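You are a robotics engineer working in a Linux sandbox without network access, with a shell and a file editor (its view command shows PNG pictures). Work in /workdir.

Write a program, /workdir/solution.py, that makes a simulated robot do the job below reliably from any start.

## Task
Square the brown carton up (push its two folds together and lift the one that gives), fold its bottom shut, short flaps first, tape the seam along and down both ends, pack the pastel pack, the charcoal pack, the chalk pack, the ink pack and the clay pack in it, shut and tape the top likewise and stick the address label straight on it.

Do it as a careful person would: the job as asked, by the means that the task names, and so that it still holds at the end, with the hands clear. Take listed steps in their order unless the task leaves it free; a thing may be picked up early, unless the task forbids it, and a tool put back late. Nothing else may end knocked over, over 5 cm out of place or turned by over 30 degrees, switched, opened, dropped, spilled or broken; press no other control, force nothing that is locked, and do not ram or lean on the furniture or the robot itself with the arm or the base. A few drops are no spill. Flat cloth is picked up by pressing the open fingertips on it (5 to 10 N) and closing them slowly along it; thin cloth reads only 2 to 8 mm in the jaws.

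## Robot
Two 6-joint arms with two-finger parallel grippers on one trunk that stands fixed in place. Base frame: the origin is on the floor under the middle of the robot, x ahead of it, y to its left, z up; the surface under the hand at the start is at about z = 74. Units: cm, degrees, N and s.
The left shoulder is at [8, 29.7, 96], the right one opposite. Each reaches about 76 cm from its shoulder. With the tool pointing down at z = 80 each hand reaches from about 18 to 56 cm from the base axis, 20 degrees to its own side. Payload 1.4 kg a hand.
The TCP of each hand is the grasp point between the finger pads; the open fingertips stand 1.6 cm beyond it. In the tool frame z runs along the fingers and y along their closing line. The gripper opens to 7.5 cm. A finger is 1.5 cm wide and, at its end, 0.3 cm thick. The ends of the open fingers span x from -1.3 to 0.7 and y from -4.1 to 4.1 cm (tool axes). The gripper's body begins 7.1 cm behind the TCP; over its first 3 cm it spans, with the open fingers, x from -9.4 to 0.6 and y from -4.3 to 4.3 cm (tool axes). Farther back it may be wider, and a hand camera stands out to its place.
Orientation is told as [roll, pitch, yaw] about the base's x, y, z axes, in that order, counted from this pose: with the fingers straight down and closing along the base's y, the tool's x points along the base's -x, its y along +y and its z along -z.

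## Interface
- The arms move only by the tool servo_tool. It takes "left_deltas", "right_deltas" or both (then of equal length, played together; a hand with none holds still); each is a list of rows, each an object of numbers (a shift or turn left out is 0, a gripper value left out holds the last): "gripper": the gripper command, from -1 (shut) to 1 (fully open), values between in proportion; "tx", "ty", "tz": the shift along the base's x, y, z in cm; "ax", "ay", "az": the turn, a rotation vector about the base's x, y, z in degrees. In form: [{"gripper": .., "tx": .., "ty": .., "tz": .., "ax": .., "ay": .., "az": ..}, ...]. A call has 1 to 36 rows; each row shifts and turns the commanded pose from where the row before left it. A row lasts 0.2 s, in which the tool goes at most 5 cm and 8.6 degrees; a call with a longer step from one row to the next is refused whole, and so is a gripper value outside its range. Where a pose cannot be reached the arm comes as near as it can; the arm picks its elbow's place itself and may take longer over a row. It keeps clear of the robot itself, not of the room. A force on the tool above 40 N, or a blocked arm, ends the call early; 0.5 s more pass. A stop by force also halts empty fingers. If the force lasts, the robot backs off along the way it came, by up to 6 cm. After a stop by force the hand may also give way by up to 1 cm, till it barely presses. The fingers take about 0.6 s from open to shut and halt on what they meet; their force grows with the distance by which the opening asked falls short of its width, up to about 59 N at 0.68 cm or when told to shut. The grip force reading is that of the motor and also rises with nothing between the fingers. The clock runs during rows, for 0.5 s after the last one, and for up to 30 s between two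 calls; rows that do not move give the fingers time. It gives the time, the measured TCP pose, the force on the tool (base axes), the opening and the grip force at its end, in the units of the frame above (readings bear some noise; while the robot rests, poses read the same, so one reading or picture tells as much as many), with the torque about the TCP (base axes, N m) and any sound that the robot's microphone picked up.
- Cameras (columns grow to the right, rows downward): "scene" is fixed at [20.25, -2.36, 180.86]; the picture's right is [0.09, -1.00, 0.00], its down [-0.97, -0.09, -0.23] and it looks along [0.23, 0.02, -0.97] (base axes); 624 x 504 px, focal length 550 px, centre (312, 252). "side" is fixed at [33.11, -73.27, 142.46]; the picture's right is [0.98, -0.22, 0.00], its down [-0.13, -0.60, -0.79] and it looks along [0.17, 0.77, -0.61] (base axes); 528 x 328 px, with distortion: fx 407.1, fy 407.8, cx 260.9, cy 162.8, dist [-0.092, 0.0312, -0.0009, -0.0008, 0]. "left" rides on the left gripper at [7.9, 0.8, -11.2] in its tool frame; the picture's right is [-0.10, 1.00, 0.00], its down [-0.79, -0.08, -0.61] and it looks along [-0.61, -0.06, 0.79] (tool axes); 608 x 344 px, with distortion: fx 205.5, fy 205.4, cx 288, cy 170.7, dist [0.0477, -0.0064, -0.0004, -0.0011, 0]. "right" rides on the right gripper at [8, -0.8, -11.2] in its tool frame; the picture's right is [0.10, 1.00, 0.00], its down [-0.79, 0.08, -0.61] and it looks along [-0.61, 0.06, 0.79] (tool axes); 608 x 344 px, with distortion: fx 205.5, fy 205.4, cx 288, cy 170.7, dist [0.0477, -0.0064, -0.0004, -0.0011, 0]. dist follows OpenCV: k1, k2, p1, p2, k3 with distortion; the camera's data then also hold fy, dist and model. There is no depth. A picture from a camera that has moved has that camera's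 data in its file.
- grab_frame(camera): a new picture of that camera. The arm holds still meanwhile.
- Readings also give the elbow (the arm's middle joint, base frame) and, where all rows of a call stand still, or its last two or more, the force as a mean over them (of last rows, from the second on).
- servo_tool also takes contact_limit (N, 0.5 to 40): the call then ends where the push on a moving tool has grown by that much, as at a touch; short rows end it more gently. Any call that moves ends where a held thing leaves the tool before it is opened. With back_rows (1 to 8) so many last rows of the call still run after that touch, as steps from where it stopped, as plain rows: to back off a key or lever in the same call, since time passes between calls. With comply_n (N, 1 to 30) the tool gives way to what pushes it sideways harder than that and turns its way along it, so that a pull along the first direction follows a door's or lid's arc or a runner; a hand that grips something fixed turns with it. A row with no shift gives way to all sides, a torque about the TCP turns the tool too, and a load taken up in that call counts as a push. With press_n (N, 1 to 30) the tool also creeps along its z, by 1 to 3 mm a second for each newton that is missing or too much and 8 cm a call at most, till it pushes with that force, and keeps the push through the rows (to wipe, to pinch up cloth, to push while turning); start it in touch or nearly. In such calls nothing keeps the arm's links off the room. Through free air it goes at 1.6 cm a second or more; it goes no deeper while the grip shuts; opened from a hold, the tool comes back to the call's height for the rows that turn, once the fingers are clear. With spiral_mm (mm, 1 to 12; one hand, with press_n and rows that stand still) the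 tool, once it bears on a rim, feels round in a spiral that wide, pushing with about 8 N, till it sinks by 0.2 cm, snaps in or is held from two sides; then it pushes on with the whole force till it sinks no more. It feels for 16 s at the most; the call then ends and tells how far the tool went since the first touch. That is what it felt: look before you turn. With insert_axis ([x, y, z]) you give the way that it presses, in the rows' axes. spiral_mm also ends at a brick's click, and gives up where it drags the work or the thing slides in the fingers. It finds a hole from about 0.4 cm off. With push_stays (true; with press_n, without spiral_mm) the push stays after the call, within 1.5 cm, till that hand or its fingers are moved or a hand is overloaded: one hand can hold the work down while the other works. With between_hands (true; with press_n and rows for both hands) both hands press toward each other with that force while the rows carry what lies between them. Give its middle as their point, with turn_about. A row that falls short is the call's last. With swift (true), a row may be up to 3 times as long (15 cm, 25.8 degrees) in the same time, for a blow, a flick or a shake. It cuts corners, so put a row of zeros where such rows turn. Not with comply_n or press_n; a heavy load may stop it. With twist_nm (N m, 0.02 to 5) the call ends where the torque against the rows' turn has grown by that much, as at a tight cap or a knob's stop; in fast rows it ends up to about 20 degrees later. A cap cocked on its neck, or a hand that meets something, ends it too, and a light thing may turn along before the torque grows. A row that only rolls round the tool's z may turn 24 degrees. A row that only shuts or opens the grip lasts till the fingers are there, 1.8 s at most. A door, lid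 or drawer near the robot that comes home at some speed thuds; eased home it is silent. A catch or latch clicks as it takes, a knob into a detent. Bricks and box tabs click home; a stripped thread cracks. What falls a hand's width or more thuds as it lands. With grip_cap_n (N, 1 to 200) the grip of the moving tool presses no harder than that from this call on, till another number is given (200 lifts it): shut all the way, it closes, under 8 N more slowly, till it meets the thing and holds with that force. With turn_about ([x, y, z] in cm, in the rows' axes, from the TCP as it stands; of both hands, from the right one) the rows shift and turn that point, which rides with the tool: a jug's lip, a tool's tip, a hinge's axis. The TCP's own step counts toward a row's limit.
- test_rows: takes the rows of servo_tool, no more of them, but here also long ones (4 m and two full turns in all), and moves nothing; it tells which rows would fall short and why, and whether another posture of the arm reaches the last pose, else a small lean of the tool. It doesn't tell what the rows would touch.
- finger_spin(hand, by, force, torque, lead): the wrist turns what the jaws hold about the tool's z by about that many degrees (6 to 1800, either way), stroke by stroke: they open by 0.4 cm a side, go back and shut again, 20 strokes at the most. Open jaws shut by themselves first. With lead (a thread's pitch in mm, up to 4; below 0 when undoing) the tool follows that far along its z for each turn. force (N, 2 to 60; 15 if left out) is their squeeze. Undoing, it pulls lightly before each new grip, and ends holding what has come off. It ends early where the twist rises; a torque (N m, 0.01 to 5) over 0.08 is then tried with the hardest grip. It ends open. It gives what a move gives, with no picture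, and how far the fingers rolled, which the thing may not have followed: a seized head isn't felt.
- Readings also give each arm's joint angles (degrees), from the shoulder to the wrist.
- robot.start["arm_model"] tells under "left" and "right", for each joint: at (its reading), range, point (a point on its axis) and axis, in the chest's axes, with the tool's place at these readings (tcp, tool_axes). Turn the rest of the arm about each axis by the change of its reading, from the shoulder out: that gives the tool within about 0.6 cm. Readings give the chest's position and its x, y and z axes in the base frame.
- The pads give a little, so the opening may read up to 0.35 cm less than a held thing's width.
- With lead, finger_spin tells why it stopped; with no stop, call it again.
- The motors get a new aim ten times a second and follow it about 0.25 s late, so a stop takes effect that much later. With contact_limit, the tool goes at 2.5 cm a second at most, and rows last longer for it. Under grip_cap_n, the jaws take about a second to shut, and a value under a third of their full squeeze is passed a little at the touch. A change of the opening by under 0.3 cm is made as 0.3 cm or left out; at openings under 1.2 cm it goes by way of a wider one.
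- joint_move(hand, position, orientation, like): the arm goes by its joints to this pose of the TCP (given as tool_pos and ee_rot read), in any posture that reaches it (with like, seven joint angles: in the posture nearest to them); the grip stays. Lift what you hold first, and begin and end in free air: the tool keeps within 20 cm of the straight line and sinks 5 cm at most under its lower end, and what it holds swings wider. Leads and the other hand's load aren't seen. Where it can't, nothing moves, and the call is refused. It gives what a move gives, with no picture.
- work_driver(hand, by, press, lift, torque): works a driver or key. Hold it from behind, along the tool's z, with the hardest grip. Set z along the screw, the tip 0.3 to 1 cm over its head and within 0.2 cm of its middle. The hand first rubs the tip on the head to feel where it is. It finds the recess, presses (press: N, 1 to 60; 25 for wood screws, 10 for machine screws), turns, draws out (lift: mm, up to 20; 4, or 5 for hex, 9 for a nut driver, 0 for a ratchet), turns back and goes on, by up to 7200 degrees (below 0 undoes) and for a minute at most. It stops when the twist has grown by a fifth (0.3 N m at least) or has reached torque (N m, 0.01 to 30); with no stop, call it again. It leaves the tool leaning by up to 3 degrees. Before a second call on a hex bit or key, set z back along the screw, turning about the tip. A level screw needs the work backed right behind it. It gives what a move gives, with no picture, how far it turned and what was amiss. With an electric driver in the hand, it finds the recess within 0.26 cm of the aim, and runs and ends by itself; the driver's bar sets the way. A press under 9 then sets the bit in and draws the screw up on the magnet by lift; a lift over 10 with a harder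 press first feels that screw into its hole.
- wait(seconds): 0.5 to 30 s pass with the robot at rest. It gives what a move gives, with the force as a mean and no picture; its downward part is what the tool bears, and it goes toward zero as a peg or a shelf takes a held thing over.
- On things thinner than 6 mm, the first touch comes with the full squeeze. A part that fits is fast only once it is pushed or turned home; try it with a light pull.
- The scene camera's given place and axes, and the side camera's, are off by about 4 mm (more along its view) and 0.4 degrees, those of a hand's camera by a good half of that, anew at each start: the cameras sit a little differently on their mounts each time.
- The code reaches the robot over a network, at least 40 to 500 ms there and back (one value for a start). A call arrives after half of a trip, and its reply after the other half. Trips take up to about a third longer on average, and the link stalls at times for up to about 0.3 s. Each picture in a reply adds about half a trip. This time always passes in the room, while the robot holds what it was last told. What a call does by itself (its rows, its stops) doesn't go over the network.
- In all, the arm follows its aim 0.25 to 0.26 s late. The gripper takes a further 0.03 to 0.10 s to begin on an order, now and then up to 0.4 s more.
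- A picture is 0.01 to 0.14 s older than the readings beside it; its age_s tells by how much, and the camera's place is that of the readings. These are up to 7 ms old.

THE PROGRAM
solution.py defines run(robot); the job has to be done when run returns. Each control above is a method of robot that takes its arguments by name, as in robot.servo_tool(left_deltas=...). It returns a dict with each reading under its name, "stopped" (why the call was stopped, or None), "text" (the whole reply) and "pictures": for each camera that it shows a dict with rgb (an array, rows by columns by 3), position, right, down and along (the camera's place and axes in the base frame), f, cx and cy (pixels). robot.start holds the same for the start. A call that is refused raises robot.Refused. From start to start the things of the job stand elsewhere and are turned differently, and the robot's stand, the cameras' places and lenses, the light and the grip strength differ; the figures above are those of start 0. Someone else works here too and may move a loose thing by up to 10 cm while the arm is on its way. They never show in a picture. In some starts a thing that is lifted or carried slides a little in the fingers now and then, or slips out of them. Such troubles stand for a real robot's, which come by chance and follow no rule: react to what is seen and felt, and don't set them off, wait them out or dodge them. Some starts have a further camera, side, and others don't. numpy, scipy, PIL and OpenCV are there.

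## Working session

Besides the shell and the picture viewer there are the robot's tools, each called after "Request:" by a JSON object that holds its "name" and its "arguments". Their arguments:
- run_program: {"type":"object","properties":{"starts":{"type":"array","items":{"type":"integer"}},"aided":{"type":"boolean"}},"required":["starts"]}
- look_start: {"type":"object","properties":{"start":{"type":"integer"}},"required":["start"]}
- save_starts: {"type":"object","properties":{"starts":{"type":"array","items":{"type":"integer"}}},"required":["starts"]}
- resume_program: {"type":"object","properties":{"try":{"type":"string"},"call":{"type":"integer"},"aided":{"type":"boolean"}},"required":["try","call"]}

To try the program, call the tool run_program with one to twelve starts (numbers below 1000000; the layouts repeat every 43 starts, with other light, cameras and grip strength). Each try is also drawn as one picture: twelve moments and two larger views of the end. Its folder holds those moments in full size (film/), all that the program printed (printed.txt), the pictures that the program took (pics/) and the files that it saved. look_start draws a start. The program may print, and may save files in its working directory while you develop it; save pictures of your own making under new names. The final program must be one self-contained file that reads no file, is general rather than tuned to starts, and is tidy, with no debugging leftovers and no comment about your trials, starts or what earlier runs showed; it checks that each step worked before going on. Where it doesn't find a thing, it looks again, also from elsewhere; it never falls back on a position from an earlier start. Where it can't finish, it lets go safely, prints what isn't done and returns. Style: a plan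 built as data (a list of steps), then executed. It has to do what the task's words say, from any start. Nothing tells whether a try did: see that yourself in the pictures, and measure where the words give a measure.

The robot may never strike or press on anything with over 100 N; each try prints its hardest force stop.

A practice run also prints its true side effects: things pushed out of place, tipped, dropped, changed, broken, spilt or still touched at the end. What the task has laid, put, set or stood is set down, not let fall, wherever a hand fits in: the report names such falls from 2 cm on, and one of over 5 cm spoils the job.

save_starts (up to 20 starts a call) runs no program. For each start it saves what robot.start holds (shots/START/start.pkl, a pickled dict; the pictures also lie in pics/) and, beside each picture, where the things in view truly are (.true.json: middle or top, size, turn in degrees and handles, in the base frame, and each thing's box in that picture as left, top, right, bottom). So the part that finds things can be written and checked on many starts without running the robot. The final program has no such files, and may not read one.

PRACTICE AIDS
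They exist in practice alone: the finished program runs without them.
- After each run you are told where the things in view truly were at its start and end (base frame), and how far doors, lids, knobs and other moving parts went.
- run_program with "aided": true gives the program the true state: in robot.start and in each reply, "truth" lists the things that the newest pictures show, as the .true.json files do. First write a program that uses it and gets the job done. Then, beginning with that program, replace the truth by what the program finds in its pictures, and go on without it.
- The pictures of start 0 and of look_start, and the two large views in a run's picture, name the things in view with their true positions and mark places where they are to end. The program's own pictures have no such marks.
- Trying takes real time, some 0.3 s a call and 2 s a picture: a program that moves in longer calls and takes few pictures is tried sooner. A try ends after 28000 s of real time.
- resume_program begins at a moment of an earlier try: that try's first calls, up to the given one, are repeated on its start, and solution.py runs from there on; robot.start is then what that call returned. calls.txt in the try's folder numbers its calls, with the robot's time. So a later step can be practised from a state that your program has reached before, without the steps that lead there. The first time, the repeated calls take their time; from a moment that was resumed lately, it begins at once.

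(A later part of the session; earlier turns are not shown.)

```bash
cd /workdir; cat parts/p4*.py parts/p5*.py
```

```text
# ---------------------------------------------------------------- looking round

TIP = vec(0, 0, 1.6)
PARKED = {"left": (vec(11, 11, 99), turn(Z, -80) @ DOWN), "right": (vec(11, -47, 99), turn(Z, -80) @ DOWN)}
ASIDE = (vec(30, 28, 97), turn(Z, -40) @ DOWN)
LOOKOUTS = [(vec(x, y, 99), turn(Z, yaw) @ turn(Y, -12) @ DOWN) for x, y, yaw in ((30, 30, 0), (36, 18, -30), (22, 24, 20))]
MIRROR = np.diag([1.0, -1.0, 1.0])


def leaning(towards, lean, roll=0):
    """Tool axes with the fingers leant from straight down towards a heading; unrolled, the camera is underneath."""
    return turn(Z, towards) @ turn(Y, -lean) @ DOWN @ turn(Z, roll)


def margin(hand, *poses):
    return inverse(hand, np.array([pose[0] for pose in poses]), np.array([pose[1] for pose in poses]))[1].min()


def footprint(place, size, z=TABLE + 1):
    """Points that cover a thing's outline at a height."""
    return on(place, [(x * size[0], y * size[1], 0) for x in np.linspace(-0.5, 0.5, 5) for y in (-0.5, 0, 0.5)], z)


class Job(Rig):
    """The robot with what it knows of the things."""

    def __init__(self, robot):
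        super().__init__(robot)
        self.offset, self.front, self.work, self.places = np.zeros(3), None, None, {}
        self.crease, self.flaps, self.grasp = BOTTOM_UP, (0, 0), None
        self.solids["wall"] = block((50, 47, 110), (90, 5, 60))
        self.solids["things"] = block((60, 0, TABLE), (45, 70, 8))

    def view(self, camera="scene"):
        picture = self.call("grab_frame", camera=camera)["pictures"][camera]
        return View(picture, self, self.offset if camera == "scene" else 0)

    def views(self, name):
        """Looks at a thing: first as the arms are, then with them out of the way, then from elsewhere."""
        yield self.view()
        self.park(*[hand for hand in SIDE if not len(self.load[hand])])
        yield self.view()
        if "side" in self.robot.start["pictures"]:
            yield self.view("side")
        hand = "right" if name in ("gun", "label") else "left"
        for point, rotation in LOOKOUTS if not len(self.load[hand]) else ():
            self.travel(hand, (point, rotation) if hand == "left" else (MIRROR @ point, MIRROR @ rotation @ MIRROR), hold=2)
            yield self.view(hand)

    def park(self, *hands):
        for hand in hands:
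            if norm(self.aim[hand][0] - PARKED[hand][0]) > 3:
                self.travel(hand, PARKED[hand])

    def room(self, hand, poses, width=0, ignore=()):
        """The least joint margin and the least gap of an arm at these poses."""
        q, margins = inverse(hand, np.array([pose[0] for pose in poses]), np.array([pose[1] for pose in poses]))
        return margins.min(), self.clearance(hand, q, width, ignore, other=False).min() if margins.min() > 0 else 0

    def gap(self, points, *ignore):
        return min(block_distance(solid, points).min() for name, solid in self.solids.items() if not name.startswith(("table", *ignore)))

    def note(self, name, place):
        """Keeps a thing's place, and its bulk as something to keep clear of."""
        self.places[name] = place
        if name in PACKS:
            self.solids[name] = standing(place, PACKS[name][1])
        elif name == "flat":
            self.solids["carton"] = standing(place, (37.5, 25, 1.2))
        elif name == "tube":
            self.solids["carton"] = standing(place, (16.5, 25, 22.8))
        elif name == "carton":
            self.solids["carton"] = standing(place, (22.8, 15.8, self.crease + LID - TABLE + FLAP * cos(min(self.flaps))))
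        elif name == "label":
            self.solids["feeder"] = standing((*on(place, (2.6, 0, 0))[:2], place[2]), (12, 12, LABEL_Z - TABLE))
        elif name == "gun":
            self.solids["gun handle"] = standing((*on(place, (1, 0, 0))[:2], place[2]), (14, 2.4, 4.5))
            for yaw in (0, 60, 120):
                self.solids[f"gun roll {yaw}"] = standing((*on(place, ROLL)[:2], yaw), (9.8, 5.6, 5.6))
            self.solids["gun nose"] = standing((*on(place, (21, -2, 0))[:2], place[2]), (7.5, 5.5, 5.8))

    def forget(self, name):
        self.solids = {key: solid for key, solid in self.solids.items() if not key.startswith(name)}

    def on_table(self, spot):
        return self.front < spot[0] < self.front + 55 and -25 < spot[1] < 55 and all(
            block_distance(self.solids[name], at_height(spot, TABLE + 2)) > -1 for name in ("wall", "board", "carton") if name in self.solids)

    def seek(self, view, name):
        """Looks for a thing in one picture, and notes it. Tells whether it was seen."""
        if name in PACKS:
            view.blank(*[(centre, rotation, half + 0.8) for key, (centre, rotation, half) in self.solids.items() if key.startswith(("feeder", "gun"))])
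            place = find_pack(view, name, self.on_table)
        elif name == "tube":
            place = find_brown(view, tube_shape, self.places[name], 0.5)
        elif name == "carton":
            place = find_brown(view, lambda values: carton_shape(values, self.crease, *self.flaps), self.places[name])
        elif name == "label":
            place = find_label(view)
        else:
            place = {"flat": find_flat, "gun": find_gun}[name](view, self.places.get(name))
        dbg(self, "seek", name, place)
        if place is not None:
            self.note(name, place)
        return place is not None

    def find(self, name):
        if not any(self.seek(view, name) for view in self.views(name)):
            raise Failed(f"the {name} is nowhere to be seen")
        return self.places[name]

    def seek_near(self, name):
        """Looks at a pack with the left hand's camera, else from elsewhere. Tells how far it is from where it was."""
        known = self.places[name]
        place = find_pack(self.view("left"), name, around(known, 15))
        dbg(self, "seek near", name, place)
        if place is None:
            self.find(name)
            return np.inf
        self.note(name, place)
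        return norm((place - known)[:2])

    def moved(self, name, by=1.5):
        """Looks again as the arms are, and tells whether a thing is no longer where it was."""
        known = self.places[name]
        return self.seek(self.view(), name) and max(norm((self.places[name] - known)[:2]), abs(self.places[name][2] - known[2]) / 5) > by


def align_camera(job):
    """Shows the scene camera the fingertips of both hands, and takes out how far off it sees them."""
    shifts = []
    for x in (39, 45):
        for hand, side in SIDE.items():
            job.travel(hand, placing(TIP, vec(x, 7 * side, 85), leaning(-30 * side, 62, -90 * side)), width=0, hold=2)
        view = View(job.call("grab_frame", camera="scene")["pictures"]["scene"])
        shifts += [shift for hand in SIDE for shift in [find_fingertips(view, job.pose(hand))] if shift is not None]
    if shifts:
        job.offset = -np.mean(shifts, 0)
    dbg(job, "offset", job.offset, len(shifts))


def choose_work_place(job):
    """The spot where the carton can turn freely, in good reach and with room for the gun's nose at its right end."""
    def cost(spot):
        outline = np.vstack([footprint((*spot, yaw), (22.8, 15.8)) for yaw in (90, 115, 145)])
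        nose = on((*spot, TAPING_YAW), [(s, 0, 5) for s in (-14, -17)], TABLE)
        return (norm((spot - (40.5, 0)) * (1, 0.7)) + 4 * max(0, job.front + 9.5 - spot[0])
                + 4 * max(0, 2 - job.gap(outline, "carton", "mount", "gun", *PACKS)) + 4 * max(0, 3 - job.gap(nose, "carton", "gun", *PACKS)))

    return min((vec(x, y) for x in np.arange(39, 44, 0.5) for y in np.arange(-2, 2.6, 0.5)), key=cost)


def survey(job):
    """Finds the room and all the things."""
    job.park(*SIDE)
    job.front, solids = find_room(job.view())
    job.solids.update(solids)
    align_camera(job)
    job.park(*SIDE)
    view = job.view()
    for name in [name for name in ("flat", "label", "gun", *PACKS) if not job.seek(view, name)]:
        job.find(name)
    job.forget("things")
    job.places["gun home"], job.work = job.places["gun"], choose_work_place(job)
    dbg(job, "work", job.work, job.front)


# ---------------------------------------------------------------- squaring the carton and standing it up

JAWS = 3.5
SHUT_TIP, OUTER_TIP = vec(-0.3, 0, 1.6), vec(-0.3, JAWS / 2, 1.6)
LYING_YAW, FOLDING_YAW, TAPING_YAW = 100, 105, 145


def fold_axes(hand, yaw, lean, pitch=0):
    return turn(Z, yaw - 90) @ turn(X, -lean * SIDE[hand]) @ turn(Y, -pitch) @ DOWN


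def notch(angle):
    """Where a corner of this angle lies between the half open fingers."""
    return vec(-0.3, 0, 1.6 - JAWS / 2 * cos(angle / 2) / sin(angle / 2))


def beside_folds(place, aside, up):
    along, across = axes(place)
    middle = at_height(place, TABLE + up) + aside * across
    return {hand: placing(SHUT_TIP, middle + 20 * side * along, fold_axes(hand, place[2], 32 * (side > 0))) for hand, side in SIDE.items()}


def reach_folds(job):
    """Sets the shut fingertips on the table beside the two folds. Tells how far from their middle they are."""
    def mark(aside):
        rooms = [job.room(hand, [pose, shifted(pose, 4 * Z)], 0, ("table", "carton"))
                 for hand, pose in beside_folds(job.places["flat"], aside, 0).items()]
        return sum(min(joints, 10) / 3 + 2 * min(gap, 1.2) for joints, gap in rooms) - 0.15 * abs(aside)

    for _ in range(3):
        aside = max(np.arange(-3.5, 3.6, 0.5), key=mark)
        for hand, pose in beside_folds(job.places["flat"], aside, 7).items():
            job.travel(hand, pose, width=0, hold=1)
        if not job.moved("flat"):
            break
    for up, speed in ((2, 1.2), (-0.6, 0.3)):
        job.follow({hand: [shifted(pose, job.aim[hand][0] - job.pose(hand)[0])]
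                    for hand, pose in beside_folds(job.places["flat"], aside, up).items()}, speed, hold=1)
    dbg(job, "touch", aside, mark(aside), [job.spot(hand, SHUT_TIP) for hand in SIDE], job.force("left"), job.force("right"))
    if max(job.spot(hand, SHUT_TIP)[2] for hand in SIDE) > TABLE + 1.5:
        raise Failed("a fingertip found no room beside its fold")
    return aside


class Folds:
    """Pushes the flat carton's folds together between a fingertip of each hand."""

    def __init__(self, job, spot):
        self.job, self.spots, self.yaw = job, {"left": spot, "right": SHUT_TIP}, job.places["flat"][2]
        self.along = axes(job.places["flat"])[0]
        self.left = self.tip("left")
        self.right = at_height(self.left - 37.4 * self.along, self.tip("right")[2] + 0.1)

    def tip(self, hand):
        return self.job.spot(hand, self.spots[hand])

    def squeeze(self, force, lean, tilt=0, down=0):
        """Pushes with the left fold lifted to a tilt, and tells how far apart the fingertips are."""
        left = self.left - 37 * (1 - cos(tilt)) * self.along + 37 * sin(tilt) * Z
        push = force * unit(self.right - left)
        self.job.follow({"left": [bearing("left", self.spots["left"], left, fold_axes("left", self.yaw, lean), push - down * Z)],
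                         "right": [self.pusher(-push)]}, speed=1, spin=3, hold=1)
        return norm(self.tip("left") - self.tip("right"))

    def pusher(self, force):
        return bearing("right", SHUT_TIP, self.right, fold_axes("right", self.yaw, 0), force - Z)

    def buckle(self, lean, down):
        """Pushes ever harder while lifting the left fold. Tells whether it gave."""
        self.job.line("right", self.pusher(3 * self.along), speed=1, hold=1)
        gaps = [self.squeeze(7, lean, down=down)]
        dbg(self.job, "height", self.tip("left")[2] - self.left[2])
        self.left, self.right = self.tip("left"), self.tip("right")
        for force in range(8, 27, 3):
            gaps.append(self.squeeze(force, lean + 25, 18))
            if gaps[-1] < max(gaps) - 1:
                break
        dbg(self.job, "gaps", force, vec(*gaps), "truth")
        return 1 < max(gaps) - gaps[-1] < 3.5

    def lay_down(self, lean):
        self.squeeze(5, lean + 25, 18)
        self.left, self.right = self.left - 2 * self.along, self.right - 2 * self.along
        self.squeeze(4, lean, 1)
        self.left, self.right = self.left + 1.2 * self.along + 0.3 * Z, self.right - 0.8 * self.along
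        self.squeeze(0, lean, 1)


def raise_tip(job, height):
    level = job.pose("left")[0][2] + height
    for _ in range(10):
        if level - job.pose("left")[0][2] > 0.07:
            job.shift("left", Z * min(level - job.pose("left")[0][2] + 0.15, 0.5), hold=1)


def loosen(job, height):
    """Makes the creases give for the first time: a fingertip at this height has to meet the left fold at its very hinge."""
    raise_tip(job, height)
    folds = Folds(job, SHUT_TIP)
    gave = folds.buckle(32, 0 if height else 2)
    folds.lay_down(32)
    return gave


def straddle_fold(job, floor):
    """Brings the left hand's half open fingers over the left fold, the outer one just over the table."""
    tip, yaw = job.spot("left", SHUT_TIP), job.places["flat"][2]
    over, down = (placing(OUTER_TIP, at_height(tip, floor + up), fold_axes("left", yaw, 15)) for up in (3, 0.2))
    job.line("left", shifted(job.aim["left"], 3 * Z), over, width=JAWS, hold=2)
    job.line("left", shifted(down, job.aim["left"][0] - job.pose("left")[0]), speed=0.5, hold=1)
    job.settle("left", down[0], 0.15)
    dbg(job, "straddled", job.spot("left", OUTER_TIP)[2] - floor, "truth")


def open_up(job, aside):
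    """Opens the buckled carton while sliding it to the work place, and bends its creases so far that it stays square."""
    start, first = at_height(job.spot("right", SHUT_TIP), TABLE + 1), job.places["flat"][2]
    along, across = axes((0, 0, LYING_YAW))
    end = at_height(job.work, TABLE + 1) - 6 * along + aside * across
    pitch = np.clip(2 * (job.work[0] - 34), 0, 25)

    def wall(yaw, angle):
        return cos(angle) * axes((0, 0, yaw))[0] + sin(angle) * Z

    def left(foot, yaw, angle, seat, push=None, out=0):
        corner = foot + 15.3 * wall(yaw, 0) + (22.2 + out) * wall(yaw, angle) + 0.2 * Z
        force = min(12, 0.15 * norm(foot - corner) / sin(angle)) * unit(foot - corner) if push is None else push * wall(yaw, angle + 90)
        share = min(1, (angle - 35) / 45)
        force = force - seat * wall(yaw, angle)
        spot = (1 - share) * OUTER_TIP + share * notch(angle)
        return bearing("left", spot, corner, fold_axes("left", yaw, min(60, 90 - angle / 2), pitch * share), force), force

    def pusher(foot, yaw, lean, force):
        return bearing("right", SHUT_TIP, foot, fold_axes("right", yaw, lean), force * wall(yaw, 0))

    def cage(angle, back=0):
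        corner = foot + 22.2 * wall(LYING_YAW, angle) + (0.2 + out / 2) * Z
        return backed(placing(notch(162 - 0.8 * angle) + 0.5 * Z, corner, fold_axes("right", LYING_YAW, 18 + 0.3 * angle, pitch)), back)

    for angle, share, lean in ((50, 0.2, 4), (65, 0.6, 15), (80, 1, 28)):
        foot, yaw = start + share * (end - start), first + share * (LYING_YAW - first)
        aim, force = left(foot, yaw, angle, 1)
        job.follow({"left": [aim], "right": [pusher(foot, yaw, lean, 1.5 - force @ wall(yaw, 0))]}, speed=1.5, spin=3)
        dbg(job, "opening", angle, "truth")
    foot = at_height(job.spot("right", SHUT_TIP), TABLE + 0.3)
    job.follow({"left": [left(foot, LYING_YAW, 86, 3, 1.5)[0]], "right": [pusher(foot, LYING_YAW, 30, 1.5)]})
    out = np.clip(norm(job.spot("left", notch(88)) - 0.2 * Z - foot - 15.3 * along) - 22.2, -1, 3)
    dbg(job, "upright", out, "truth")
    job.shift("right", 5 * Z - 6 * along, speed=2)
    job.line("right", cage(88, 7), width=JAWS)
    job.line("right", cage(88), speed=1.5)
    for angles, seat, push, rest in (((105, 122, 138), 3, 1.5, 20), ((120, 100, 84), 2, 0, 0.5)):
        job.follow({"left": [left(foot, LYING_YAW, angle, seat, push, out)[0] for angle in angles],
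                    "right": [cage(angle) for angle in angles]}, speed=2, spin=4)
        job.wait(rest)
        dbg(job, "bent", "truth")
    job.follow({hand: [backed(job.aim[hand], 5)] for hand in SIDE}, speed=1.5, hold=2)
    job.note("tube", vec(*(foot + HALF_SHORT * along - aside * across)[:2], LYING_YAW))


def square(job):
    for height in (0, 0.3, 0.45):
        job.find("flat")
        aside = reach_folds(job)
        floor = job.spot("left", SHUT_TIP)[2]
        if loosen(job, height):
            straddle_fold(job, floor)
            folds = Folds(job, OUTER_TIP)
            if folds.buckle(15, 0):
                open_up(job, aside)
                job.find("tube")
                return
            folds.lay_down(15)
        job.follow({hand: [shifted(job.aim[hand], 7 * Z)] for hand in SIDE})
    raise Failed("neither fold gave")


def flap_pinch(centre, yaw, tipped, lead, depth=5):
    """The pose that holds the upper short flap of the lying carton when that is tipped up by an angle."""
    body = turn(Z, yaw) @ turn(Y, tipped)
    flap = body @ turn(Y, lead)
    return placing(TIP, centre + body @ vec(-4.7, 0.5, 11) - (FLAP - depth) * flap[:, 0], flap @ turn(Z, -32) @ frame(X, Y))


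def stand_up(job):
    """Takes the carton by a bottom flap and stands it on its top flaps."""
    def entering(depth, lead, up):
        point, rotation = flap_pinch(centre, yaw, 0, 0, depth)
        return placing(TIP, point + rotation @ TIP + up * Z, turn(turn(Z, yaw) @ Y, lead) @ rotation)

    job.park("right")
    for _ in range(3):
        place = job.places["tube"]
        centre, yaw = at_height(place, 85.3) + HALF_LONG * 2 * cos(place[3]) * axes(place)[0], place[2] - 90
        job.travel("left", entering(-3, 22, 2), width=OPEN, hold=1)
        if not job.moved("tube", 2.5):
            break
    job.line("left", entering(5, 14, 0.5), speed=1.5, hold=1)
    job.grip("left", 0)
    dbg(job, "pinched", job.width("left"), "truth")
    if not 0.1 < job.width("left") < 1:
        raise Failed("the fingers missed the flap")
    keys, path = [vec(0, yaw, *centre, 14)], []
    for tipped, towards, share in ((16, max(yaw, 0), 0), (45, 28, 0.6), (60, 52, 1), (72, 72, 1), (88, FOLDING_YAW, 1)):
        keys.append(vec(tipped, towards, *(centre[:2] + share * (job.work - centre[:2])), 77 + 12.5 * sin(tipped) + HALF_LONG * cos(tipped),
                        max(26 * sin(tipped) - 11 * cos(tipped), 6)))
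        for key in np.linspace(*keys[-2:], int(np.abs(keys[-1] - keys[-2])[:2].max() / 4) + 2)[1:]:
            path.append(flap_pinch(key[2:5], key[1], key[0], key[5]))
    job.line("left", *path, hold=2)
    stood = at_height(job.work, 86.4)
    job.line("left", flap_pinch(stood + 0.2 * Z, FOLDING_YAW, 90, 8), flap_pinch(stood, FOLDING_YAW, 90, 0), speed=1, spin=3, hold=1)
    job.grip("left", 3.75)
    job.line("left", flap_pinch(stood, FOLDING_YAW, 90, 0, -3), speed=2, hold=1)
    job.crease, job.flaps = BOTTOM_UP, (0, 0)
    job.note("carton", vec(*job.work, FOLDING_YAW))
    job.find("carton")
```

```bash
cd /workdir; cat parts/p6*.py parts/p7*.py
```

```text
# ---------------------------------------------------------------- the flaps

FACE = vec(0.4, 0, 1.6)


def other(hand):
    return "right" if hand == "left" else "left"


def short_grip(job, depth):
    """The left hand's pose on the upright short flap at its end."""
    along, across = axes(job.places["carton"])
    rotation = frame(sin(28) * across - cos(28) * Z, -across)
    point = at_height(job.places["carton"], job.crease + 3) + HALF_LONG * along + 0.5 * across
    return backed(placing(TIP, point, rotation), (4.5 - depth) / cos(28))


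def long_grip(job, depth):
    """The right hand's pose on the upright near long flap."""
    along, across = axes(job.places["carton"])
    lean = 44 - 1.3 * depth
    point = at_height(job.places["carton"], job.crease + 7.85 - depth) + (0.6 * depth - 9.7) * along - HALF_SHORT * across
    return placing(TIP, point, frame(sin(lean) * along - cos(lean) * Z, -along))


def hold_flap(job, hand, grip):
    for _ in range(3):
        job.travel(hand, grip(job, -2), width=5, hold=1)
        if not job.moved("carton"):
            break
    job.line(hand, shifted(grip(job, 4.5), job.aim[hand][0] - job.pose(hand)[0]), speed=2, hold=1)
    job.settle(hand, grip(job, 4.5)[0], 0.3, 1)
    job.grip(hand, 0)
    dbg(job, "hold", hand, job.width(hand), "truth")
    if not 0.1 < job.width(hand) < 1:
        raise Failed("the fingers missed the flap")


def leave_flap(job, hand, grip):
    job.grip(hand, 5)
    job.line(hand, grip(job, -2))


def fold_short(job, hand):
    """Bends the short flap at a hand's end far into the carton, while the other hand holds that still."""
    along, across = axes(job.places["carton"])
    end, anchor = along * SIDE[hand], other(hand)
    hinge = at_height(job.places["carton"], job.crease) + HALF_LONG * end
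    rest, origin = job.aim[anchor], job.pose(anchor)[0]

    def flap(angle):
        return cos(angle) * Z - sin(angle) * end

    def contact(angle, radius=5.8, off=0, shift=0, spin=None):
        """As the flap goes down, the hand spins till its flat side faces the end wall."""
        lean = np.interp(angle, (0, 60, 80, 100, 130, 160), (28, 30, 38, 40, 28, 12))
        spin = np.interp(angle, (55, 100), (0, 90)) if spin is None else spin
        rotation = turn(along, -10) @ frame(-sin(lean) * end - cos(lean) * Z, sin(spin) * end - cos(spin) * across)
        spot = vec(0.4 * sin(spin), 0, 1.6)
        return placing(spot, hinge + shift + radius * flap(angle) - (0.3 + off) * flap(angle + 90), rotation), spot, flap(angle + 90)

    def press(*steps):
        ways = {hand: [], anchor: []}
        for angle, force in steps:
            pose, spot, normal = contact(angle, radius, shift=drift + aside * across)
            ways[hand].append(pushing(hand, pose, spot, force * normal))
            ways[anchor].append(pushing(anchor, rest, 0 * Z, -0.6 * force * normal * (1, 1, 0)))
        job.follow(ways, speed=1.2, spin=5)

    job.travel(hand, contact(0, off=3)[0], width=0, hold=1)
    job.settle(hand, contact(0, off=3)[0][0], 0.3, 1)
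    lag = job.aim[hand][0] - contact(0, off=3)[0][0]
    radius, aside, drift, force, goal = 5.8 + lag[2], lag @ across, 0 * Z, 5.5, 30
    press((0, 0), (15, 3), (30, 5))
    for _ in range(22):
        drift = (job.pose(anchor)[0] - origin) * (1, 1, 0)
        arm = job.spot(hand, contact(goal)[1]) - hinge - drift
        angle = (np.degrees(np.arctan2(-arm @ end, arm[2])) + 40) % 360 - 38
        dbg(job, "short", hand, round(goal), round(angle), np.hypot(arm @ end, arm[2]), force, radius, arm @ across, "truth")
        if angle > 152:
            break
        force = np.clip(force + 0.12 * (goal + 6 - angle), 3, 11)
        radius = np.clip(radius + 0.3 * (5.8 - np.hypot(arm @ end, arm[2])), 5, 7)
        aside, goal = np.clip(aside - 0.5 * arm @ across, -1.5, 1.5), min(angle + 10, 152)
        press((goal, force))
    job.wait(3)
    dbg(job, "bent", "truth")
    steps = [step for step in ((130, 5.8, 0), (100, 5.8, 0), (80, 5.8, 4)) if step[0] < angle] + [(30, 5.8, 7)]
    job.follow({hand: [contact(*step, drift, np.interp(goal, (55, 100), (0, 90)))[0] for step in steps], anchor: [rest] * len(steps)}, speed=2)
    if angle < 145:
        raise Failed(f"the {hand} short flap did not bend far enough")


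def fold_shorts(job):
    job.find("carton")
    hold_flap(job, "left", short_grip)
    fold_short(job, "right")
    hold_flap(job, "right", long_grip)
    leave_flap(job, "left", short_grip)
    fold_short(job, "left")
    leave_flap(job, "right", long_grip)
    job.flaps = (90, 0)


def fold_longs(job):
    """Bends both long flaps flat at once, so that their pushes cancel. They spring half way back."""
    def flap(hand, angle):
        return cos(angle) * Z - sin(angle) * SIDE[hand] * across

    def hinge(hand, angle):
        return at_height(place, job.crease + 0.35) + SIDE[hand] * (HALF_SHORT * across + np.interp(angle, (30, 90), (0.5, 4)) * along)

    def aim(hand, angle, force, off=0):
        end, normal = SIDE[hand] * along, flap(hand, angle + 90)
        rotation = turn(along, -np.interp(angle, (0, 90), (25, 5)) * (1 if hand == "left" else -0.3)) @ frame(-sin(46) * end - cos(46) * Z, end)
        point = hinge(hand, angle) + radii[hand] * flap(hand, angle) - (np.interp(angle, (0, 35), (1.3, 0.4)) + off) * normal
        return bearing(hand, FACE, point, rotation, force * normal)

    radii, forces, angles, goal = dict.fromkeys(SIDE, 5.9), dict.fromkeys(SIDE, 8), {}, 20
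    job.find("carton")
    for _ in range(3):
        place = job.places["carton"]
        along, across = axes(place)
        for hand in SIDE:
            job.travel(hand, aim(hand, 0, 0, 2.5), width=0, hold=1)
        if not job.moved("carton"):
            break
    job.follow({hand: [aim(hand, 0, 0), aim(hand, 10, 4), aim(hand, 20, 7)] for hand in SIDE}, speed=1.2, spin=5)
    for _ in range(12):
        for hand in SIDE:
            arm = job.spot(hand, FACE) + 0.4 * flap(hand, goal + 90) - hinge(hand, goal)
            angles[hand] = np.degrees(np.arctan2(arm @ flap(hand, 90), arm[2]))
            radii[hand] = np.clip(radii[hand] + 0.6 * (5.9 - np.hypot(arm @ across, arm[2])), 4.4, 7.4)
            forces[hand] = np.clip(forces[hand] + 0.12 * (goal + 6 - angles[hand]), 4, 13)
        dbg(job, "long", round(goal), vec(*angles.values()), vec(*forces.values()), "truth")
        if min(angles.values()) > 83 or goal >= 90:
            break
        goal = min(np.mean(list(angles.values())) + 8, 90)
        job.follow({hand: [aim(hand, goal, forces[hand])] for hand in SIDE}, speed=1.2, spin=5)
    bent = min(angles.values()) > 65
    if bent:
        job.follow({hand: [aim(hand, 90, 11)] for hand in SIDE}, speed=1.2)
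        job.wait(5)
        dbg(job, "bent", "truth")
    job.follow({hand: [aim(hand, min(goal, 70), 0), aim(hand, min(goal, 45), 0, 0.5),
                       shifted(aim(hand, min(goal, 40), 0, 1), 3 * Z + 5 * side * along)] for hand, side in SIDE.items()}, speed=1.5, hold=2)
    if not bent:
        raise Failed("the long flaps jammed on the short ones")
    job.flaps = (90, 53)


# ---------------------------------------------------------------- moving the carton between two fingertips

PIVOT_Z = 82.6


class Ends:
    """Holds the carton with shut fingertips on the middles of its end walls."""

    def __init__(self, job, lean, roll, force):
        self.job, self.lean, self.roll, self.force = job, lean, roll, force

    def pose(self, hand, place, z, swing, off=0):
        side = SIDE[hand]
        facing = axes((0, 0, min(place[2], 111 + 11 * side)))[0]
        rotation = turn(facing, -swing) @ leaning(heading(-side * facing), self.lean, -self.roll * side)
        return placing(TIP, at_height(place, z) + (11.7 + off) * side * axes(place)[0], rotation)

    def carry(self, places, z, swing, share=1, speed=1, spin=4, hold=1):
        self.job.follow({hand: [pushing(hand, self.pose(hand, place, z, swing), TIP, 0.45 * Z * (z > 88) - share * self.force * side * axes(place)[0])
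                                for place in places] for hand, side in SIDE.items()}, speed, spin, hold=hold)

    def take(self, z, swing):
        for _ in range(3):
            for hand in SIDE:
                self.job.travel(hand, self.pose(hand, self.job.places["carton"], z, swing, 2.5), width=0, hold=1)
            if not self.job.moved("carton"):
                break
        place = self.job.places["carton"][:3]
        for hand in SIDE:
            self.job.settle(hand, self.pose(hand, place, z, swing, 2.5)[0], 0.25, 1)
        for share in (0, 1):
            self.carry([place], z, swing, share, hold=share)
        return place

    def leave(self, place, z, swing):
        self.job.follow({hand: [self.pose(hand, place, z + up, swing, off) for up, off in ((0, 0), (0, 2.5), (3, 3))] for hand in SIDE}, speed=1.5)
        self.job.note("carton", place)


def steer(job, yaw):
    """Slides and turns the carton to the work place."""
    goal, z, ends = vec(*job.work, yaw), job.crease - 3.5, Ends(job, 50, 10, 5)
    for _ in range(3):
        error = job.find("carton")[:3] - goal
        if norm(error[:2]) < 2.5 and abs(error[2]) < 5:
            return
        ends.carry(np.linspace(ends.take(z, 10), goal, 6)[1:], z, 10, speed=1.2, hold=2)
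        ends.leave(goal, z, 10)
    raise Failed("the carton would not turn")


def turn_over(job):
    """Lifts the carton by its ends, below its middle, so that its shut end swings down."""
    x, ends = max(min(job.work[0], 40), job.front + 9), Ends(job, 42, 70, 7)
    goal = vec(x - 1, max(job.work[1], 1.5 * (x - 40)), 90)
    job.find("carton")
    ends.carry(np.linspace(ends.take(PIVOT_Z, 20), goal, 4)[1:], PIVOT_Z, 20, hold=0)
    for swing, hold in ((20, 1), (-20, 3), (0, 1)):
        ends.carry([goal], 90, swing, spin=5, hold=hold)
    dbg(job, "hung", "truth")
    ends.carry([goal], PIVOT_Z - 0.3, 0, speed=0.8)
    job.crease, job.flaps = UPRIGHT, (0, 0)
    ends.leave(goal, PIVOT_Z, 0)
    job.find("carton")


# ---------------------------------------------------------------- the tape gun; a grasp is the hand's pose in the gun's axes

PLAIN = (vec(1.5, 0, -0.8), DOWN)
REVERSED = (vec(5, 0, -0.8), turn(Y, -25) @ np.diag([1.0, -1.0, -1.0]))
GUN_BALLS = np.array([(*ROLL, 5.5), (23.3, -3, 1.3, 1.8), (23.3, -3, -1.3, 1.8), (19.5, 0, 0, 2.7)] + [(x, 0, 0, 1.5) for x in (-5, -2, 1, 4)])


def gun_grip(place, grasp, up=0):
    return compose((at_height(place, GUN_Z + up), turn(Z, place[2])), grasp)


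def in_hand(grasp, points):
    return (points - grasp[0]) @ grasp[1]


def carrying(pose, grasp, weight=4.5, force=0 * Z):
    """The aim that makes up for the gun's weight and pushes its roller with a force."""
    loads = ((GUN_WEIGHT_AT, weight * Z), (ROLLER, force))
    q = sum(inverse("right", *pushing("right", pose, in_hand(grasp, spot), load))[0] for spot, load in loads) - inverse("right", *pose)[0]
    return forward("right", np.clip(q, JOINT_LOW + 1, JOINT_HIGH - 1))[:2]


def take_gun(job, grasp):
    job.find("gun")
    for _ in range(3):
        known = job.places["gun"]
        job.travel("right", gun_grip(known, grasp, 6), width=6, hold=2)
        if not job.seek(job.view("right"), "gun"):
            job.seek(job.view(), "gun")
        if norm((job.places["gun"] - known)[:2]) < 2.5:
            break
    over, pose = (gun_grip(job.places["gun"], grasp, up) for up in (4, 0))
    if margin("right", over, pose) < 0:
        over, pose = (gun_grip((*job.places["gun"][:2], known[2]), grasp, up) for up in (4, 0))
    job.line("right", over, hold=1)
    job.settle("right", over[0], 0.3, 1)
    job.shift("right", -4 * Z, speed=1.5, hold=1)
    job.settle("right", pose[0], 0.25)
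    job.grip("right", 0, grip_cap_n=200)
    dbg(job, "gun taken", job.width("right"), "truth")
    if not 1.7 < job.width("right") < 2.7:
        raise Failed("the fingers missed the gun's handle")
    job.forget("gun")
    job.grasp, job.load["right"] = grasp, np.c_[in_hand(grasp, GUN_BALLS[:, :3]), GUN_BALLS[:, 3]]
    job.line("right", *[carrying(shifted(pose, up * Z), grasp) for up in (2.5, 7)], speed=1.5)


def put_gun(job, place):
    job.travel("right", carrying(gun_grip(place, job.grasp, 7), job.grasp))
    job.line("right", carrying(gun_grip(place, job.grasp, 2.5), job.grasp), speed=1.5)
    job.line("right", gun_grip(place, job.grasp, 0.2), speed=0.6, hold=1)
    job.grip("right", 6)
    job.load["right"] = NO_LOAD
    job.note("gun", place)
    job.line("right", gun_grip(place, job.grasp, 7))


def choose_gun_place(job):
    """A place beside the work where the gun lies turned so far that the hand can take it either way round."""
    def cost(place):
        centres = on(place, GUN_BALLS[:, :3], GUN_Z)
        gap = min((block_distance(job.solids[name], centres) - GUN_BALLS[:, 3]).min() for name in ("cloth", "feeder"))
        gap = min(gap, (norm(centres[:, :2] - job.work) - GUN_BALLS[:, 3]).min() - 16, centres[0, 0] - job.front - 4, place[0] - job.front,
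                  (block_distance(job.solids["carton"], centres) - GUN_BALLS[:, 3]).min() - 2.5)
        return 0.1 * norm((place - job.places["gun home"]) * (1, 1, 0.3)) + 3 * max(0, 3 - gap)

    def strain(place):
        rooms = [job.room("right", [gun_grip(place, grasp, up) for up in (0, 8)], 6, ("table", "gun")) for grasp in (PLAIN, REVERSED)]
        return sum(0.5 * max(0, 14 - joints) + 3 * max(0, 1.5 - gap) for joints, gap in rooms)

    best, least = None, np.inf
    places = [vec(x, y, yaw) for x in range(20, 54, 2) for y in range(-52, -24, 2) for yaw in range(25, 95, 7)]
    for value, place in sorted(((cost(place), place) for place in places), key=lambda item: item[0]):
        if value < least and value + strain(place) < least:
            best, least = place, value + strain(place)
    dbg(job, "gun place", best, least, cost(best))
    return best


def turn_gun(job):
    """Lays the gun so that the hand can take it the way that taping needs."""
    job.places["gun rest"] = choose_gun_place(job)
    take_gun(job, PLAIN)
    put_gun(job, job.places["gun rest"])


def return_gun(job):
    home = job.places["gun home"]
    take_gun(job, PLAIN)
    put_gun(job, home)
    job.park("right")
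    error = job.find("gun") - home
    if norm(error[:2]) > 3 or abs(wrap(error[2])) > 15:
        raise Failed("the gun is not back at its place")


def seam_pose(job, up, s=7):
    along = axes(job.places["carton"])[0]
    return placing(FACE, at_height(job.places["carton"], job.crease + LID + up) + s * along, frame(-sin(40) * along - cos(40) * Z, along))


def hold_seam(job):
    """Presses both long flaps flat with the open fingers of the left hand."""
    for _ in range(3):
        job.travel("left", seam_pose(job, 8), width=OPEN, hold=1)
        if not job.moved("carton"):
            break
    job.line("left", seam_pose(job, 4.5), hold=1)
    job.settle("left", seam_pose(job, 4.5)[0])
    for up, force, width in ((3, 6, OPEN), (2, 10, 6), (1, 13, 4.5), (0, 18, 4)):
        job.line("left", pushing("left", seam_pose(job, up), FACE, -force * Z), width=width, speed=1)
    dbg(job, "seam", job.spot("left", FACE)[2] - job.crease - LID, "truth")
    if abs(job.spot("left", FACE)[2] - job.crease - LID) > 2:
        raise Failed("the long flaps would not lie flat")
    job.flaps = (90, 90)
    job.note("carton", job.places["carton"])
    job.moved("carton")


class Roller:
    """Guides the gun's roller in the plane of the seam: s along it from the carton's middle, up from the lid."""

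    def __init__(self, job):
        self.job, self.aside = job, 0
        self.origin = at_height(job.places["carton"], job.crease + LID)
        self.along, self.across = axes(job.places["carton"])

    def aim(self, s, up, tilt, ahead=0, lift=0):
        point = self.origin + s * self.along + up * Z + self.aside * self.across
        gun = placing(ROLLER, point, frame(-self.across, -cos(tilt) * self.along - sin(tilt) * Z))
        return carrying(compose(gun, REVERSED), REVERSED, 2.5, ahead * self.along + lift * Z)

    def go(self, *steps, speed=0.8):
        """Goes through steps of (s, up, the gun's tilt, force ahead, force up), and tells where the roller is."""
        self.job.line("right", *[self.aim(*step) for step in steps], speed=speed, spin=4)
        at = self.job.spot("right", in_hand(REVERSED, ROLLER)) - self.origin
        self.aside = np.clip(self.aside - 0.5 * at @ self.across, -2.5, 2.5)
        dbg(self.job, "roller", vec(*steps[-1]), vec(at @ self.along, at[2], at @ self.across), "roller")
        return at @ self.along, at[2]


def tape_up_first_end(job, roller):
    job.travel("right", roller.aim(-17.5, -2.5, 70), hold=2)
    low = -8.7 - roller.go((-17, -2.5, 70))[1]
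    wall, up = roller.go((-16, low, 70), (-12.6, low, 70, 3), (-12.6, low, 70, 7))
    for height in np.arange(up + 2, 5, 1.2):
        s, up = roller.go((wall, height, 70, 5 if up < -2.5 else 3.5, 3))
        if s > wall + 1:
            break
    roller.go((wall + 2.2, 1.2, 68, 0, -1), (wall + 2.2, 1.2, 68, 0, -5))
    for s in np.linspace(wall + 2.2, -4, 4)[1:]:
        roller.go((s, 1.2, 66, 0.5, -5))


def anchor_pose(job, up, aside=4):
    place = job.places["carton"]
    return placing(TIP, at_height(place, job.crease + LID + 0.4 + up) + aside * axes(place)[1], leaning(place[2] + 120, 55, 265))


def tape_down_second_end(job, roller):
    job.line("left", seam_pose(job, 0.3), seam_pose(job, 3, 9), seam_pose(job, 4, 15), speed=1.5)
    job.shift("left", vec(3, 14, 0))
    for s in (-1, 2.5, 6):
        roller.go((s, 1.2, 60 - 2 * s, 0.5, -5))
    job.travel("left", anchor_pose(job, 3), width=0, hold=1)
    job.settle("left", anchor_pose(job, 3)[0], 0.3, 1)
    job.line("left", anchor_pose(job, 0), pushing("left", anchor_pose(job, 0), TIP, -18 * Z), speed=0.9)
    edge, level = roller.go((7, 1.2, 38, 0, -5))
    for goal in np.arange(7.8, 17, 0.8):
        s, up = roller.go((goal, 1.2, 38, 0, -5))
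        if up < level - 1:
            break
        edge = s
    roller.go((edge + 1.6, 1.2, 38))
    roller.go((edge + 0.9, 0, 38, -4), (edge + 0.9, 0, 38, -10))
    for up in (-2, -4, -5.5):
        roller.go((edge + 0.9, up, 38, -10))
    roller.go((edge + 0.9, -5.5, 55, -7))
    roller.go((edge + 2.5, -5, 57))
    job.line("left", anchor_pose(job, 0), anchor_pose(job, 3, 6), speed=2)
    job.travel("left", ASIDE)
    roller.go((edge + 3, 4, 50), (edge - 3, 8, 45), speed=2)


def tape(job):
    take_gun(job, REVERSED)
    job.find("carton")
    hold_seam(job)
    roller = Roller(job)
    tape_up_first_end(job, roller)
    tape_down_second_end(job, roller)
    put_gun(job, job.places["gun rest"])
    place, view = job.find("carton"), job.view()
    lanes = [[footprint((*on(place, (s, 0, 0))[:2], place[2]), (4, 2), job.crease + LID)] for s in (-8, -4, 0, 4, 8)]
    shares = [view.share(lane, "orange") for lane in lanes]
    dbg(job, "tape", vec(*[share for share, _ in shares]), "truth")
    if any(share < 0.6 and count > 20 for share, count in shares):
        raise Failed("the tape does not cover the seam")
```

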